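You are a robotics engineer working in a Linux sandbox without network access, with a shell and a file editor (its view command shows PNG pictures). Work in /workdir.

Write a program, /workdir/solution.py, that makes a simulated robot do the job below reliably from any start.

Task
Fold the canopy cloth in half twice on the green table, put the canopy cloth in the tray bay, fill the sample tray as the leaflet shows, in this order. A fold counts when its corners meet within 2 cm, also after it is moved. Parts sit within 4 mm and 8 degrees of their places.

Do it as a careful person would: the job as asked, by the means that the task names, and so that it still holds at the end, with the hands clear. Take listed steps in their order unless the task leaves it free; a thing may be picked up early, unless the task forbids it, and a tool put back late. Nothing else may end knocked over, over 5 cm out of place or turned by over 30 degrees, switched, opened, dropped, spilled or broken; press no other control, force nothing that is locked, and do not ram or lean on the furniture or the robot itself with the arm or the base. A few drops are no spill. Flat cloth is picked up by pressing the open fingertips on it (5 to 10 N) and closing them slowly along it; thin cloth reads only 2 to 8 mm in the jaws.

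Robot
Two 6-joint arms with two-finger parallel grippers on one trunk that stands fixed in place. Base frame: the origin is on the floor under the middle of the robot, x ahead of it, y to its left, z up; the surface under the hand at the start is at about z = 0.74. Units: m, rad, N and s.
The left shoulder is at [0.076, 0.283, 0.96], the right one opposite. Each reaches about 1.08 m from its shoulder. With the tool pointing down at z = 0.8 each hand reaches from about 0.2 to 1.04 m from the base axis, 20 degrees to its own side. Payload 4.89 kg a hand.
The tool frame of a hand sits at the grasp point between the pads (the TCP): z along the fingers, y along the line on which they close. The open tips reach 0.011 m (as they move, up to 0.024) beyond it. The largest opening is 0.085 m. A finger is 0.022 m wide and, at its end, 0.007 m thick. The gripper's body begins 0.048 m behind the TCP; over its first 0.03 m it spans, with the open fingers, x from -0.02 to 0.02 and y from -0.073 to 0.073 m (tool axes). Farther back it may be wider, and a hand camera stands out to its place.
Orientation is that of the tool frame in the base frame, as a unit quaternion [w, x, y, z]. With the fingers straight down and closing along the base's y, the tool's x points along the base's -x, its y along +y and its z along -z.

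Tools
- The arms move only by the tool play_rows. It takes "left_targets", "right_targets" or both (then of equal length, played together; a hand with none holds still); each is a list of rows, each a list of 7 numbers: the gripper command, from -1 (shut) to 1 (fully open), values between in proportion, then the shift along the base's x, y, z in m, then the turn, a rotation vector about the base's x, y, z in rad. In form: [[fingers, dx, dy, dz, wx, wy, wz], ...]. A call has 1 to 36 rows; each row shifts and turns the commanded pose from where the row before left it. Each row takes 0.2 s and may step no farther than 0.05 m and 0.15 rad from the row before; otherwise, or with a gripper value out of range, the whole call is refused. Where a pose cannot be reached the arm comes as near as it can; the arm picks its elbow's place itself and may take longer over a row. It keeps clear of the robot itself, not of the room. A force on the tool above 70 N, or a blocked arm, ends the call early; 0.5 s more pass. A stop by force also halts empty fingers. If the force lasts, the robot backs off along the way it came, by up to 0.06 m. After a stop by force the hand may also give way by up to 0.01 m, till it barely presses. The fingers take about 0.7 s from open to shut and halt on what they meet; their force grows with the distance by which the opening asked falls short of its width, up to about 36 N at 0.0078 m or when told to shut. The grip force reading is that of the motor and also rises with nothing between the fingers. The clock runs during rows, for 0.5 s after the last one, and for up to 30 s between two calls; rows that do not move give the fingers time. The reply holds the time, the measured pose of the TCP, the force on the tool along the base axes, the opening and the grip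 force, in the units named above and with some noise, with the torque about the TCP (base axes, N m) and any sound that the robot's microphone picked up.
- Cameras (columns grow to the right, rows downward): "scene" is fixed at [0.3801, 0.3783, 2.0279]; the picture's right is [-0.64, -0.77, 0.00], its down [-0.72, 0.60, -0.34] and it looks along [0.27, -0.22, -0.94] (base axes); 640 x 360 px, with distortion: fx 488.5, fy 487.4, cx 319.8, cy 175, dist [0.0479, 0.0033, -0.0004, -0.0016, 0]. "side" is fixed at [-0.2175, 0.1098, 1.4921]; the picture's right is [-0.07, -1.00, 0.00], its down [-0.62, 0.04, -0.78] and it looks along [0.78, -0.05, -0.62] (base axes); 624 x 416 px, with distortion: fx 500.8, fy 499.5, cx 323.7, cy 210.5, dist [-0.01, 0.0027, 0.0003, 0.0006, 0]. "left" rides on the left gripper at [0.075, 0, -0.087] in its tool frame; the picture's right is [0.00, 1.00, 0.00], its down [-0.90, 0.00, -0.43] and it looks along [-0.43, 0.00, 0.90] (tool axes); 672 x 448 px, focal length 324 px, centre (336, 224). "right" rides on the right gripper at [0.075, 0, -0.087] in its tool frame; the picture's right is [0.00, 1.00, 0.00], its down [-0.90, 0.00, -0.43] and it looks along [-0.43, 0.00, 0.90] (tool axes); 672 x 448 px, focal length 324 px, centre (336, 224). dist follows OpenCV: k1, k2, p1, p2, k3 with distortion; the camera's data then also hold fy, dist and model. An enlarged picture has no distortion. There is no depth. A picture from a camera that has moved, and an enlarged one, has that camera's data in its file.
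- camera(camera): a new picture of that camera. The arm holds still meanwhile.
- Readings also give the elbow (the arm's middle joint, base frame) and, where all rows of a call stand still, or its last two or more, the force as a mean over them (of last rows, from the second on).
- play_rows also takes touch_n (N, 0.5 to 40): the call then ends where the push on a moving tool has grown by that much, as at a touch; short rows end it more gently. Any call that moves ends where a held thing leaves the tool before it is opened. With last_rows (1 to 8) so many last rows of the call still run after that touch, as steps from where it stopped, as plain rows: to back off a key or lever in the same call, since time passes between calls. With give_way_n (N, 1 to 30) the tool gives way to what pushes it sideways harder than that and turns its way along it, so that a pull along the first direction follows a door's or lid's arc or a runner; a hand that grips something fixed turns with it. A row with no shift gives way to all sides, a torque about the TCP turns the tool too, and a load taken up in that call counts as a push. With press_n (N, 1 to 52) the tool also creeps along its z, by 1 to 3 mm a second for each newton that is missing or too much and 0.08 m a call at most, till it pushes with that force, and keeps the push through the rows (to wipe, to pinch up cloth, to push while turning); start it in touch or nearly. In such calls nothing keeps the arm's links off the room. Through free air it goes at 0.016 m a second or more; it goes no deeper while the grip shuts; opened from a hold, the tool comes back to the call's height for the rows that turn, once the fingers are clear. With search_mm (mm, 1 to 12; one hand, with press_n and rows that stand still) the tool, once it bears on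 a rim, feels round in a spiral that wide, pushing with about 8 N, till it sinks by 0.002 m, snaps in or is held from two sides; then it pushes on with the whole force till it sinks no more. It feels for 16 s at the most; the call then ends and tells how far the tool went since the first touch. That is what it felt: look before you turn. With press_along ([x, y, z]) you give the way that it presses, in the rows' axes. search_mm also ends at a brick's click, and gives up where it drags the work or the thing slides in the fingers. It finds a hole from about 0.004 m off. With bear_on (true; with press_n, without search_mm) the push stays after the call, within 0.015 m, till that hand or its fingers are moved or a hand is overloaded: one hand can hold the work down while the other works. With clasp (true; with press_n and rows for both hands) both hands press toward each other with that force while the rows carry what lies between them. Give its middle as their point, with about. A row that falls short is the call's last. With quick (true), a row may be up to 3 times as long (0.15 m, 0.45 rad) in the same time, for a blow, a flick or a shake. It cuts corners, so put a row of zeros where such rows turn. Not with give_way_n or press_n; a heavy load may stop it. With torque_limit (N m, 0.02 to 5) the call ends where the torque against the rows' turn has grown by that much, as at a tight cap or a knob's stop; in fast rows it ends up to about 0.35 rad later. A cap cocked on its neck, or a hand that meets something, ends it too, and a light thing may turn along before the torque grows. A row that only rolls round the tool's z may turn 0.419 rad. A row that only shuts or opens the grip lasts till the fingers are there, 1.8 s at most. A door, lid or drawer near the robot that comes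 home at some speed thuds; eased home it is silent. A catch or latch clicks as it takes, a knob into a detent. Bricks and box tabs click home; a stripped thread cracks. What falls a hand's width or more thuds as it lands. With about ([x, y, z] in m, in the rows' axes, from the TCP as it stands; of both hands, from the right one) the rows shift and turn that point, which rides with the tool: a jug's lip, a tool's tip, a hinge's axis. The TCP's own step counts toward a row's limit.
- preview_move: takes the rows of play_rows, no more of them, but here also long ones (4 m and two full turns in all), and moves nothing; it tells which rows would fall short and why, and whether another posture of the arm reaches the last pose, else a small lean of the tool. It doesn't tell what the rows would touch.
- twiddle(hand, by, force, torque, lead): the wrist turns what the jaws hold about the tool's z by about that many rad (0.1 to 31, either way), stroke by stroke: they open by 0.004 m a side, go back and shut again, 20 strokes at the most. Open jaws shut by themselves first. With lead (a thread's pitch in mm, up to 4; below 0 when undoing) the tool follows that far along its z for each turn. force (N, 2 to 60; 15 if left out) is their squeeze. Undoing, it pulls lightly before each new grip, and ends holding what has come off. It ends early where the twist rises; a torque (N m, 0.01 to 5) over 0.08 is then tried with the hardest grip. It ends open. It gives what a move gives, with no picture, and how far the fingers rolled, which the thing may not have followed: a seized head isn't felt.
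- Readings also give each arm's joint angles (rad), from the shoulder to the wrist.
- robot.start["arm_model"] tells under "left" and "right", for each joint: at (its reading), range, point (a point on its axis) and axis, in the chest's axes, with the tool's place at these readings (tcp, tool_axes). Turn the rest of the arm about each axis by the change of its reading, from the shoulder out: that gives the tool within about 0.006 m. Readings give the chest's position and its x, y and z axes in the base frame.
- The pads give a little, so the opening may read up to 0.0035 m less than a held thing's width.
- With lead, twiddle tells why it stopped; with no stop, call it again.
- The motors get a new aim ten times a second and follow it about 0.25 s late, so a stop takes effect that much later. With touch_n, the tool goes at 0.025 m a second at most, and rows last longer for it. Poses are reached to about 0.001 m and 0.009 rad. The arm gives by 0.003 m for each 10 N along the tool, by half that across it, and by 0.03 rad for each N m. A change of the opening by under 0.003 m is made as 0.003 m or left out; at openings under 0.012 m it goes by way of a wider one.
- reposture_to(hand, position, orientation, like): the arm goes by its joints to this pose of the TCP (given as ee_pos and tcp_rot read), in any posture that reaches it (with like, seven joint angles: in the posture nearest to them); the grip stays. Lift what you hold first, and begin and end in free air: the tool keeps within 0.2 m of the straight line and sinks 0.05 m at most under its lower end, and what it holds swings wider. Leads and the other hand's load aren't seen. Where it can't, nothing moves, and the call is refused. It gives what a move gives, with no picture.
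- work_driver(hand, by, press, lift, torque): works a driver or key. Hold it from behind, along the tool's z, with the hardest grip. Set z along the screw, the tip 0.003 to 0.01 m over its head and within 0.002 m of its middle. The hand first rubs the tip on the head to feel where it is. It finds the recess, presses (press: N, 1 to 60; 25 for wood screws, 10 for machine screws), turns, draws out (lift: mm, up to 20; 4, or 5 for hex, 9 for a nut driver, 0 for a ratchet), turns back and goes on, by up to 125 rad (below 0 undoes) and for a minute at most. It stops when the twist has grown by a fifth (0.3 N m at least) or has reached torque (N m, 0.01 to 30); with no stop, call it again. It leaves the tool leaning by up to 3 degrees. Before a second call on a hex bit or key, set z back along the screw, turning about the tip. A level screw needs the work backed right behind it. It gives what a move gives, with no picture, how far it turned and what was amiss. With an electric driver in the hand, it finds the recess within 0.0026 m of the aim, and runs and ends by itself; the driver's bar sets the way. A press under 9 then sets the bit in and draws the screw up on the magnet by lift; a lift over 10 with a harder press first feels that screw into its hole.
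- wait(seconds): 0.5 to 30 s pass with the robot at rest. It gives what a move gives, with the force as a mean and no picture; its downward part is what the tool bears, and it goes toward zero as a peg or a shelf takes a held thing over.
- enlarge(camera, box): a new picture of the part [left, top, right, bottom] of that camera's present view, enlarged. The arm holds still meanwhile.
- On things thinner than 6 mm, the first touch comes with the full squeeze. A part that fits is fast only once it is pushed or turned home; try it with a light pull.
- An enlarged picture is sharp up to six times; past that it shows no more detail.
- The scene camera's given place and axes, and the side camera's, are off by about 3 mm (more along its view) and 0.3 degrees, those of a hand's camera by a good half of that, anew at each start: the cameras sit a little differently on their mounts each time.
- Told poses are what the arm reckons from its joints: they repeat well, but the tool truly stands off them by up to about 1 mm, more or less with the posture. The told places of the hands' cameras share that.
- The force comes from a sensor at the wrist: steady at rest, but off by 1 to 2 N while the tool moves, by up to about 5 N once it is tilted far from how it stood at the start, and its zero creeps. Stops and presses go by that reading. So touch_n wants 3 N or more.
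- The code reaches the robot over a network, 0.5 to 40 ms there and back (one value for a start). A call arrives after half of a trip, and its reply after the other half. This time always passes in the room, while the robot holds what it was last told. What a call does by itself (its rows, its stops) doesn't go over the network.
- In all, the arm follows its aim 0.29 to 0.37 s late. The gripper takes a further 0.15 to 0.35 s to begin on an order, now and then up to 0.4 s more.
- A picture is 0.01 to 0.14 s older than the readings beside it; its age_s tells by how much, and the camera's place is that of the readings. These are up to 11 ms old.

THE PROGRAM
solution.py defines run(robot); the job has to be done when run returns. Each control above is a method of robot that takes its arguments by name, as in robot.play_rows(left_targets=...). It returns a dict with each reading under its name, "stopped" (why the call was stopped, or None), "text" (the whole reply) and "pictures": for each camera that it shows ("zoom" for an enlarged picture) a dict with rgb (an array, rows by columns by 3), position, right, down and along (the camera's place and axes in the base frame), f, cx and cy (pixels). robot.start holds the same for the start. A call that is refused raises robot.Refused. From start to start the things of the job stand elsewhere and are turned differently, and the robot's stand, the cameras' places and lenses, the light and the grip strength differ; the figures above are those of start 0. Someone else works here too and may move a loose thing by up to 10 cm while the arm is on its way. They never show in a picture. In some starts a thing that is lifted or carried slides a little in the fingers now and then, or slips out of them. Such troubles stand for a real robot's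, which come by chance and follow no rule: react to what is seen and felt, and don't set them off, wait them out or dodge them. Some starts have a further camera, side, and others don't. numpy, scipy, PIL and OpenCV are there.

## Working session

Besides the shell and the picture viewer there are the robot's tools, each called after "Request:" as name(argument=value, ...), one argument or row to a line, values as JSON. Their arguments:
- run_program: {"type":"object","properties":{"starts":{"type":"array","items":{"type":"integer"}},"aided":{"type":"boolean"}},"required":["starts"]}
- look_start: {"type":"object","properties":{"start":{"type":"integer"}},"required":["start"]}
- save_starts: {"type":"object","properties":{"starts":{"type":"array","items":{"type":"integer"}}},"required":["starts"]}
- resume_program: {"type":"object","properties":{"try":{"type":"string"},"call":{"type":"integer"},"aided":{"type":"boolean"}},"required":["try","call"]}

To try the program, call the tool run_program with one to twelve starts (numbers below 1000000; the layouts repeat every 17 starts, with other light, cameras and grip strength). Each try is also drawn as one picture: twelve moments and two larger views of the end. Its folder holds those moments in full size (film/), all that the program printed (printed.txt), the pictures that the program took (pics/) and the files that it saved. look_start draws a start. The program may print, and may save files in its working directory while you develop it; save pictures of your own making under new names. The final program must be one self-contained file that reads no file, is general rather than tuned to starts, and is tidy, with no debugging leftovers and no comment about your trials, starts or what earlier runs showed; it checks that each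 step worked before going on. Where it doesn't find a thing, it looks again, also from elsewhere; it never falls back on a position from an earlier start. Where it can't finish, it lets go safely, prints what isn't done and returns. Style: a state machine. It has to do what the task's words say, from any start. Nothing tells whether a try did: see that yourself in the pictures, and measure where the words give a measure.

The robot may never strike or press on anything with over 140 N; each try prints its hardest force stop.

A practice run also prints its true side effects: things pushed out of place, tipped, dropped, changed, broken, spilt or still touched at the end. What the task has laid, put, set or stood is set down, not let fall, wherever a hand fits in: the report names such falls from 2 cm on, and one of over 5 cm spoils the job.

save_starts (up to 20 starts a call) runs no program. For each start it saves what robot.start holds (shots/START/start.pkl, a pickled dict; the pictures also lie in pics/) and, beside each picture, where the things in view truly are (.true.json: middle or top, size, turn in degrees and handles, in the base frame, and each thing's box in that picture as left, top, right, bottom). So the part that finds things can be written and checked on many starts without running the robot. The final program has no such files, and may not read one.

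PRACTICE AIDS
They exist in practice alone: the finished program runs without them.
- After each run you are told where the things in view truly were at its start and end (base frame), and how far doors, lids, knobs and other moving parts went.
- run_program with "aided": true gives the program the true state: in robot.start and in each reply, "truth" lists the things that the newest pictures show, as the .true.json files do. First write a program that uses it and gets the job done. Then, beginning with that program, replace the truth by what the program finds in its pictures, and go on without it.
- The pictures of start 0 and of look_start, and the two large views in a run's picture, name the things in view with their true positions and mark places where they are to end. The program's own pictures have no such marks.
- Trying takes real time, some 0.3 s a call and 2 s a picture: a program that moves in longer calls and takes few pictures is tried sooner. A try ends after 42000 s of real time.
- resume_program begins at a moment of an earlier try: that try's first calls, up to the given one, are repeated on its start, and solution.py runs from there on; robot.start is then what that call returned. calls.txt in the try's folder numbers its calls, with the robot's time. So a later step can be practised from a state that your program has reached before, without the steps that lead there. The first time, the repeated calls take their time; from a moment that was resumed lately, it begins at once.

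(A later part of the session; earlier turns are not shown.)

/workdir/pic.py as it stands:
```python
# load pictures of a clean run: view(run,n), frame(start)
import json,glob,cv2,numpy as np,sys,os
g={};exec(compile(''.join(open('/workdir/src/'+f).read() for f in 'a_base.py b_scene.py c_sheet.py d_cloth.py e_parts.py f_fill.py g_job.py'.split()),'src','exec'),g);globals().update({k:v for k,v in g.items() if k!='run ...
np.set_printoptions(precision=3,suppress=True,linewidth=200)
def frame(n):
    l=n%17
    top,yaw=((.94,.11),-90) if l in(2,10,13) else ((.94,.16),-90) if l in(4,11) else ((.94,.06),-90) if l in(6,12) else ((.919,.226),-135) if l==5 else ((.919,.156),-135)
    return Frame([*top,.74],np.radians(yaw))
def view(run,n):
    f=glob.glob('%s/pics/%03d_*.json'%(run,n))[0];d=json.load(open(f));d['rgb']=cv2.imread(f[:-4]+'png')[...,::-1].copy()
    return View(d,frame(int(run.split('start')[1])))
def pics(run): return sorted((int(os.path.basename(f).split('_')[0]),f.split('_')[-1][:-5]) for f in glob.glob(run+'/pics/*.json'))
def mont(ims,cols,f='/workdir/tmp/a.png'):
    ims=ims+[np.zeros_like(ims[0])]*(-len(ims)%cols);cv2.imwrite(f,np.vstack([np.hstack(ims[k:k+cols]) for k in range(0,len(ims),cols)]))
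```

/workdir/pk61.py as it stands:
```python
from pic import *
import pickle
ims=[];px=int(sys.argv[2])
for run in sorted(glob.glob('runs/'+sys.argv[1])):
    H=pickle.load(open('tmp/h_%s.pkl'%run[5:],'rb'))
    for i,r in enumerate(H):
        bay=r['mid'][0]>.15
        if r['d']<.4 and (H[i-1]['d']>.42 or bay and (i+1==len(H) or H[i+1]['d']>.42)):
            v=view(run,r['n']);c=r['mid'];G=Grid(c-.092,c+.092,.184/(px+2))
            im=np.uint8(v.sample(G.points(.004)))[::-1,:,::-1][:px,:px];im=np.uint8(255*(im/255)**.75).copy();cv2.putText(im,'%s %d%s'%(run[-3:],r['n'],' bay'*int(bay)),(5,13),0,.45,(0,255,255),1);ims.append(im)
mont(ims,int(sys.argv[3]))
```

View /workdir/tmp/a.png

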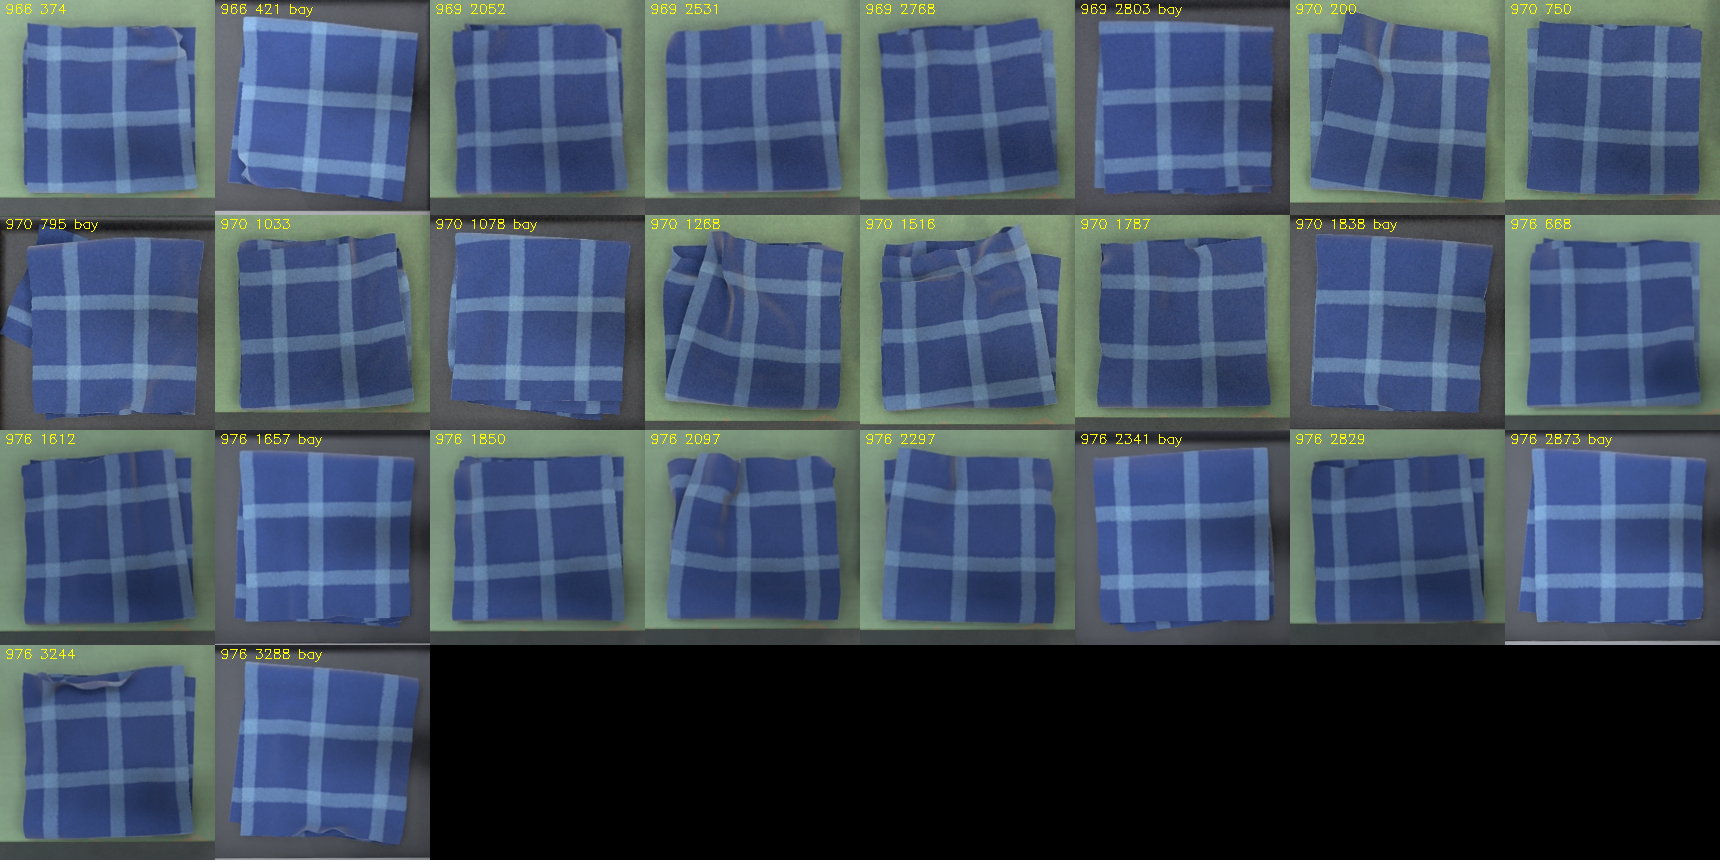

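```bash
cd /workdir && python - <<'E'
from pic import *
R='runs/061_start970'
L=[(n,k) for n,k in pics(R) if 1760<n<1840];print(L)
ims=[]
for n,k in L:
    im=view(R,n).rgb[...,::-1];im=cv2.resize(np.uint8(255*(im/255)**.75),(480,320),interpolation=cv2.INTER_AREA);cv2.putText(im,str(n),(5,15),0,.5,(0,255,255),1);ims.append(im)
mont(ims[:16],4)
E
```

```text
[(1764, 'zoom'), (1766, 'left'), (1772, 'zoom'), (1774, 'left'), (1781, 'left'), (1787, 'zoom'), (1799, 'zoom'), (1801, 'left'), (1807, 'zoom'), (1813, 'zoom'), (1815, 'left'), (1817, 'left'), (1827, 'left'), (1829, 'zoom'), (1836, 'left'), (1838, 'zoom')]
```

View /workdir/tmp/a.png

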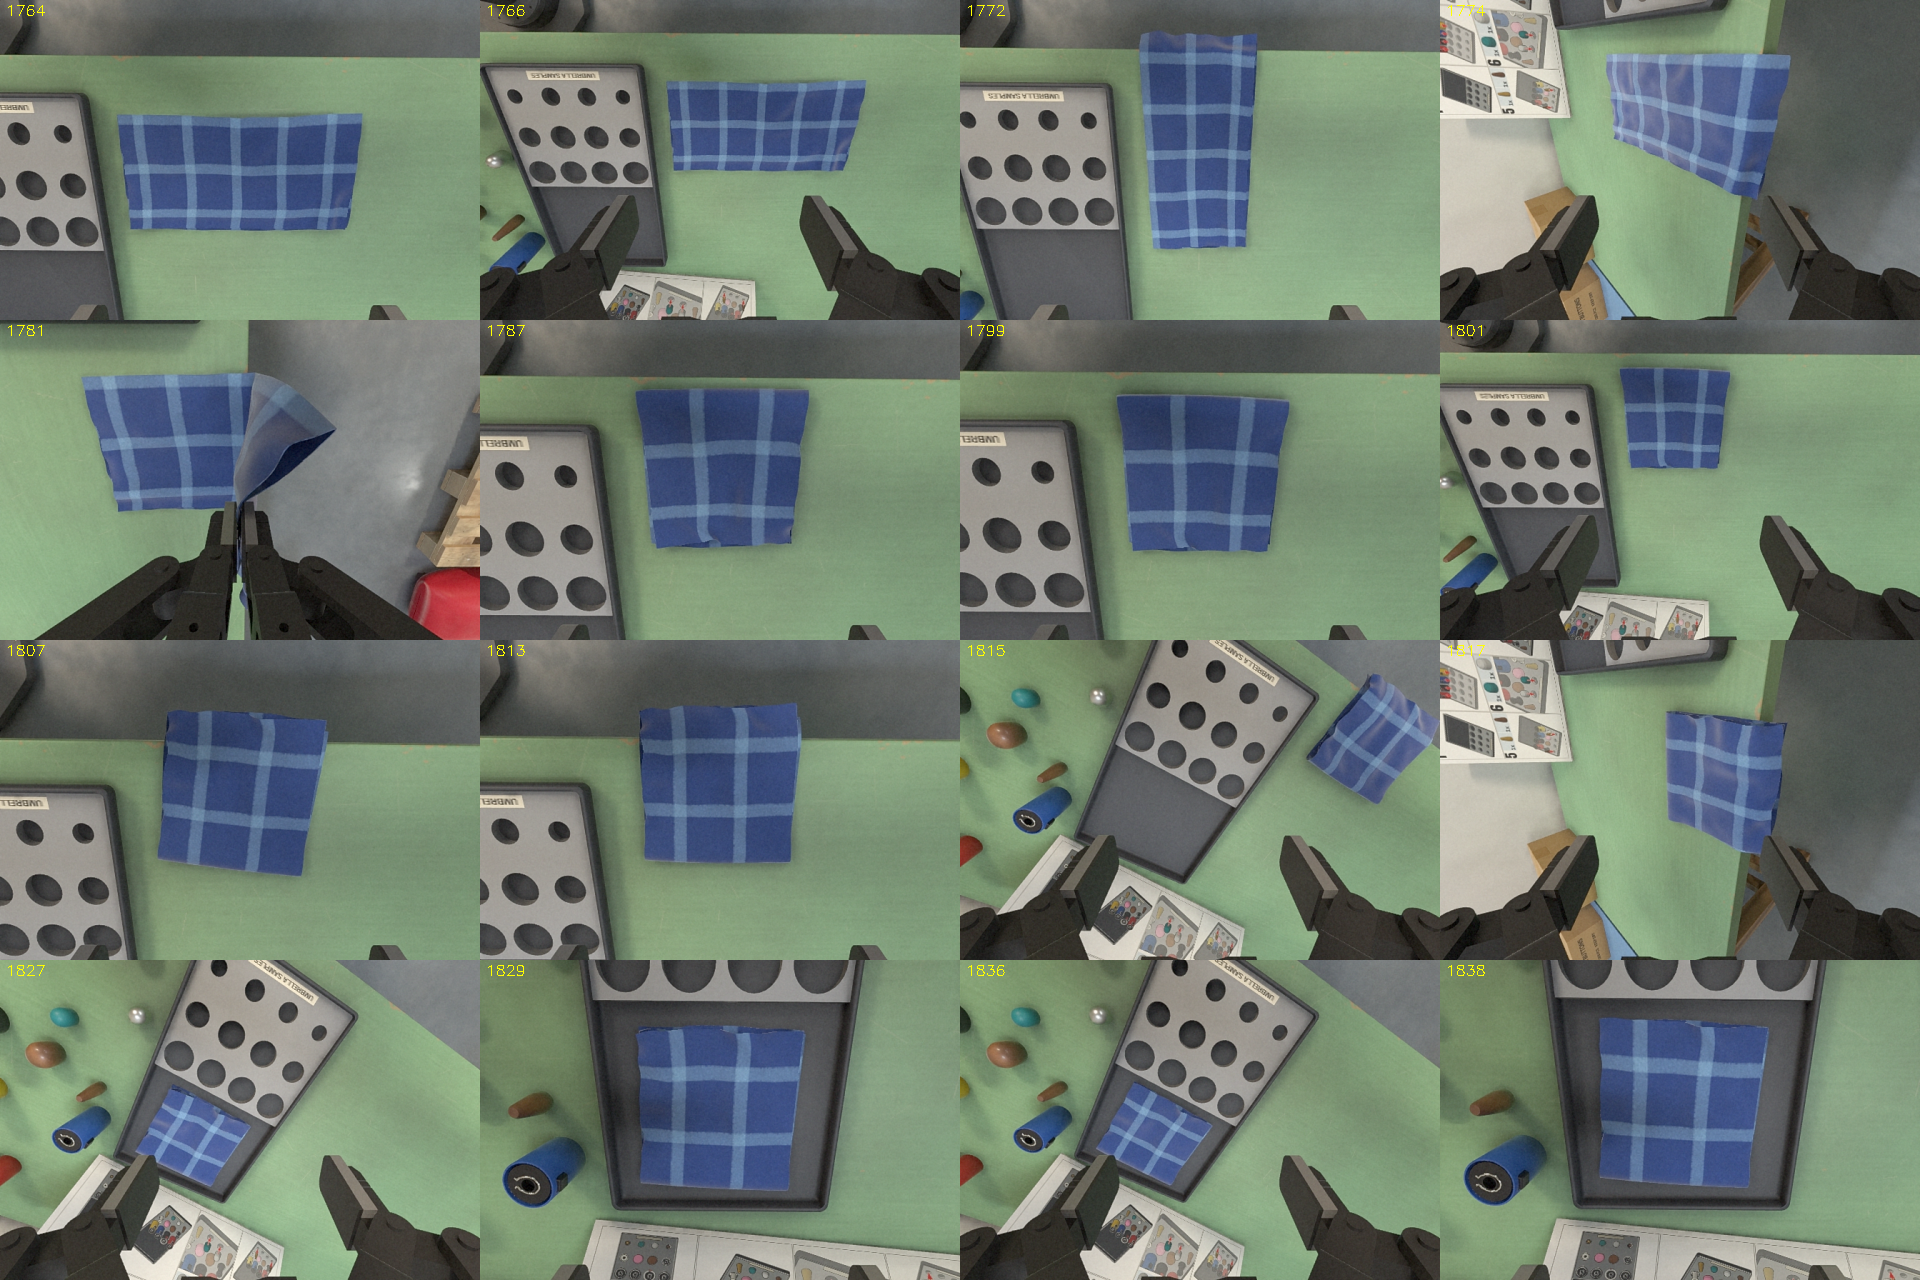

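```bash
cd /workdir; grep -n "TO_CORNER\|x, held = " src_0*/d_cloth.py | cut -c1-170 | head -40
```

```text
src_024/d_cloth.py:410:    TO_CORNER = 0.025
src_024/d_cloth.py:438:        aside = corner_side * self.TO_CORNER
src_028/d_cloth.py:410:    TO_CORNER = 0.02
src_028/d_cloth.py:506:        x, y = corners[:, 0].mean() - self.TO_CORNER, front - self.GAP
src_028/d_cloth.py:509:        lay = self._lay_poses(hand, yaw, BAY[0] - self.TO_CORNER, BAY[1] - depth / 2 + held + 0.005, depth - held)
src_029/d_cloth.py:410:    TO_CORNER = 0.02
src_029/d_cloth.py:506:        x, y = corners[:, 0].mean() - self.TO_CORNER, front - self.GAP
src_029/d_cloth.py:509:        lay = self._lay_poses(hand, yaw, BAY[0] - self.TO_CORNER, BAY[1] - depth / 2 + held + 0.005, depth - held)
src_030a/d_cloth.py:410:    TO_CORNER = 0.02
src_030a/d_cloth.py:506:        x, y = corners[:, 0].mean() - self.TO_CORNER, front - self.GAP
src_030a/d_cloth.py:509:        lay = self._lay_poses(hand, yaw, BAY[0] - self.TO_CORNER, BAY[1] - depth / 2 + held + 0.005, depth - held)
src_030b/d_cloth.py:410:    TO_CORNER = 0.02
src_030b/d_cloth.py:506:        x, y = corners[:, 0].mean() - self.TO_CORNER, front - self.GAP
src_030b/d_cloth.py:509:        lay = self._lay_poses(hand, yaw, BAY[0] - self.TO_CORNER, BAY[1] - depth / 2 + held + 0.005, depth - held)
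src_031/d_cloth.py:400:    TO_CORNER = 0.02
src_031/d_cloth.py:498:        x, held = corners[:2, 0].mean() + 0.003, self.overhang(sheet) - self.GAP
src_031/d_cloth.py:538:        x, y = sheet.corners()[:, 0].mean() - self.TO_CORNER, self.front - self.GAP
src_031/d_cloth.py:541:        lay = self._lay_poses(hand, BAY[0] - self.TO_CORNER, BAY[1] - self.depth / 2 + held + 0.005, self.depth - held)
src_037/d_cloth.py:462:    TO_CORNER = 0.02
src_037/d_cloth.py:560:        x, held = corners[:2, 0].mean() + 0.003, self.overhang(sheet) - self.GAP
src_037/d_cloth.py:600:        x, y = sheet.corners()[:, 0].mean() - self.TO_CORNER, self.front - self.GAP
src_037/d_cloth.py:603:        lay = self._lay_poses(hand, BAY[0] - self.TO_CORNER, BAY[1] - self.depth / 2 + held + 0.005, self.depth - held)
src_038/d_cloth.py:462:    TO_CORNER = 0.02
src_038/d_cloth.py:560:        x, held = corners[:2, 0].mean() + 0.003, self.overhang(sheet) - self.GAP
src_038/d_cloth.py:600:        x, y = sheet.corners()[:, 0].mean() - self.TO_CORNER, self.front - self.GAP
src_038/d_cloth.py:603:        lay = self._lay_poses(hand, BAY[0] - self.TO_CORNER, BAY[1] - self.depth / 2 + held + 0.005, self.depth - held)
src_039/d_cloth.py:510:    TO_CORNER = 0.02
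src_039/d_cloth.py:611:        x, held = corners[:2, 0].mean() + 0.003, self.overhang(sheet) - self.GAP
src_039/d_cloth.py:652:        x, y = sheet.corners()[:, 0].mean() - self.TO_CORNER, self.front - self.GAP
src_039/d_cloth.py:655:        lay = self._lay_poses(hand, BAY[0] - self.TO_CORNER, BAY[1] - self.depth / 2 + held + 0.005, self.depth - held)
src_042/d_cloth.py:540:    TO_CORNER = 0.02
src_042/d_cloth.py:641:        x, held = corners[:2, 0].mean() + 0.003, self.overhang(sheet) - self.GAP
src_042/d_cloth.py:682:        x, y = sheet.corners()[:, 0].mean() - self.TO_CORNER, self.front - self.GAP
src_042/d_cloth.py:685:        lay = self._lay_poses(hand, BAY[0] - self.TO_CORNER, BAY[1] - self.depth / 2 + held + 0.005, self.depth - held)
src_043/d_cloth.py:556:    TO_CORNER = 0.02
src_043/d_cloth.py:657:        x, held = corners[:2, 0].mean() + 0.003, self.overhang(sheet) - self.GAP
src_043/d_cloth.py:698:        x, y = sheet.corners()[:, 0].mean() - self.TO_CORNER, self.front - self.GAP
src_043/d_cloth.py:701:        lay = self._lay_poses(hand, BAY[0] - self.TO_CORNER, BAY[1] - self.depth / 2 + held + 0.005, self.depth - held)
src_047/d_cloth.py:567:    TO_CORNER = 0.02
src_047/d_cloth.py:668:        x, held = corners[:2, 0].mean() + 0.003, self.overhang(sheet) - self.GAP
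```

```bash
cd /workdir; cat mf.py | cut -c1-250 | head -20; cat src/x_exp38.py | cut -c1-200 | head -32
```

```text
# mid-fold views
from sc import *
ims=[]
for pat in sys.argv[1:]:
  for run in sorted(glob.glob('runs/'+pat)):
    V=sorted(int(f.split('view_')[1].split('_')[0]) for f in glob.glob(run+'/view_*.pkl'))
    for f in sorted(glob.glob(run+'/snap_*fold_again-inspect_packet.pkl'),key=num):
        for n in V[V.index(num(f))-6:V.index(num(f))]:
            g=glob.glob(run+'/view_%03d_left.pkl'%n)
            if not g: continue
            v,T,P=loadv(g[0])
            if P['left'][3]<.008 and P['left'][0][2]>.13:
                im=np.uint8(255*(v.rgb[55:275,215:440,::-1]/255)**.7).copy();cv2.putText(im,'%s/%d'%(run[-3:],n),(5,15),0,.5,(0,255,255),1);ims.append(im);break
mont(ims,10,'tmp/a.png',.8)
def peek(rig, tag, p=(0.02, -0.25), r=0.14):
    v = View(rig.robot.start['pictures']['scene'], rig.frame) if 'scene' in rig.robot.start.get('pictures', {}) else rig.view('scene')
    pts = np.array([[p[0] + a, p[1] + b, z] for a in (-r, r) for b in (-r, r) for z in (0, 0.05)])
    rig.view('scene', v.box(pts)); h = 'left'
    C = rig.corners(); tip = rig.tip(h); o = np.argsort(np.linalg.norm(C - tip, axis=1))
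    rig.note('PEEK', tag, 'tip', (tip * 1000).round(), 'rel', ((C - tip) * 1000).round().astype(int).tolist(), rig.cloth())
VAR = {
 'J':  [(83, 109, .2, 0), (50, 87, .2, 0), (28, 55, .25, 0), (13, 28, .35, 0), (4, 15, .6, 0)],
 'JC': [(83, 109, .2, 4), (50, 87, .2, 10), (28, 55, .25, 15), (13, 28, .35, 10), (4, 15, .6, 3)],
 'C':  [(83, 109, .35, 8), (48, 89, .7, 18), (22.5, 58, .9, 25), (13, 38, .9, 22)],
 'B':  [(83, 109, .35, 0), (48, 89, .7, 0), (22.5, 58, .9, 0), (13, 38, .9, 0)]}
def trial(J, names, to=None):
    s = J.scooper; rig, hand, sheet = J.rig, 'left', J.sheet; corners = sheet.corners()
    x, held = corners[:2, 0].mean() + 0.003, s.overhang(sheet) - s.GAP
    if to: x = corners[1, 0] - to
    if not s._scoop(hand, x, sheet): return
    to_corner, radius = corners[1, 0] - x - 0.003, s.depth / 2 - held
    end = Frame([corners[2, 0], s.front + 0.008 + s.depth / 2, 0.0], 0.0)
    def over(back, z, lean, dx=0.0):
        return s._resting(end.to_base([dx - to_corner, -back, z]), s.YAW + end.yaw, turned([0.0, lean], end.yaw), 0.0)
    def arc(degrees, slack):
        angle = np.radians(degrees); back, z = (radius - slack) * toward(angle) + [s.depth / 2, 0.0]
        return over(back, z, np.clip(np.pi / 2 - angle - 0.3 * (degrees < 60), -most, 0.85))
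    most = next((lean for lean in np.arange(0.9, 0.3, -0.05) if rig.reaches(hand, over(held, 0.011, -lean - 0.04))), 0.3)
    s._carry(hand, [arc(14, 0.0)], 0.08); s._carry(hand, [arc(k, 0.004) for k in (25, 45, 70, 90)], 0.1)
    for n, name in enumerate(names):
        end = strip_end(rig.view(hand), end); rig.note('END', end.origin, end.yaw); peek(rig, name + ' up')
        P = [over(held + .003 + b / 1000, z / 1000, -min(l, most), dx / 1000) for b, z, l, dx in VAR[name]] + [over(held + .003, 0.011, -most)]
        s._carry(hand, P[:3], 0.08); peek(rig, name + ' 55')
        s._carry(hand, P[3:4], 0.05); peek(rig, name + ' 30')
        s._carry(hand, P[4:], 0.05); peek(rig, name + ' down')
        if n < len(names) - 1: s._carry(hand, [arc(k, 0.009) for k in (150, 130, 110)] + [arc(90, .004)], 0.08)
```

```bash
cd /workdir; wc -l src/*.py | head -30
```

```text
   498 src/a_base.py
   261 src/b_scene.py
   223 src/c_sheet.py
   780 src/d_cloth.py
   148 src/dbg.py
   326 src/e_parts.py
   396 src/f_fill.py
   479 src/g_job.py
    12 src/x_bias.py
    37 src/x_carry.py
     2 src/x_cloth.py
    17 src/x_drop.py
    47 src/x_exp.py
    39 src/x_exp38.py
    31 src/x_exp44.py
    14 src/x_exp45.py
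    26 src/x_exp48.py
    22 src/x_exp53.py
     4 src/x_exp54.py
    10 src/x_look.py
     9 src/x_parts.py
    73 src/x_pinch.py
     2 src/x_res.py
    21 src/x_spread.py
  3477 total
```

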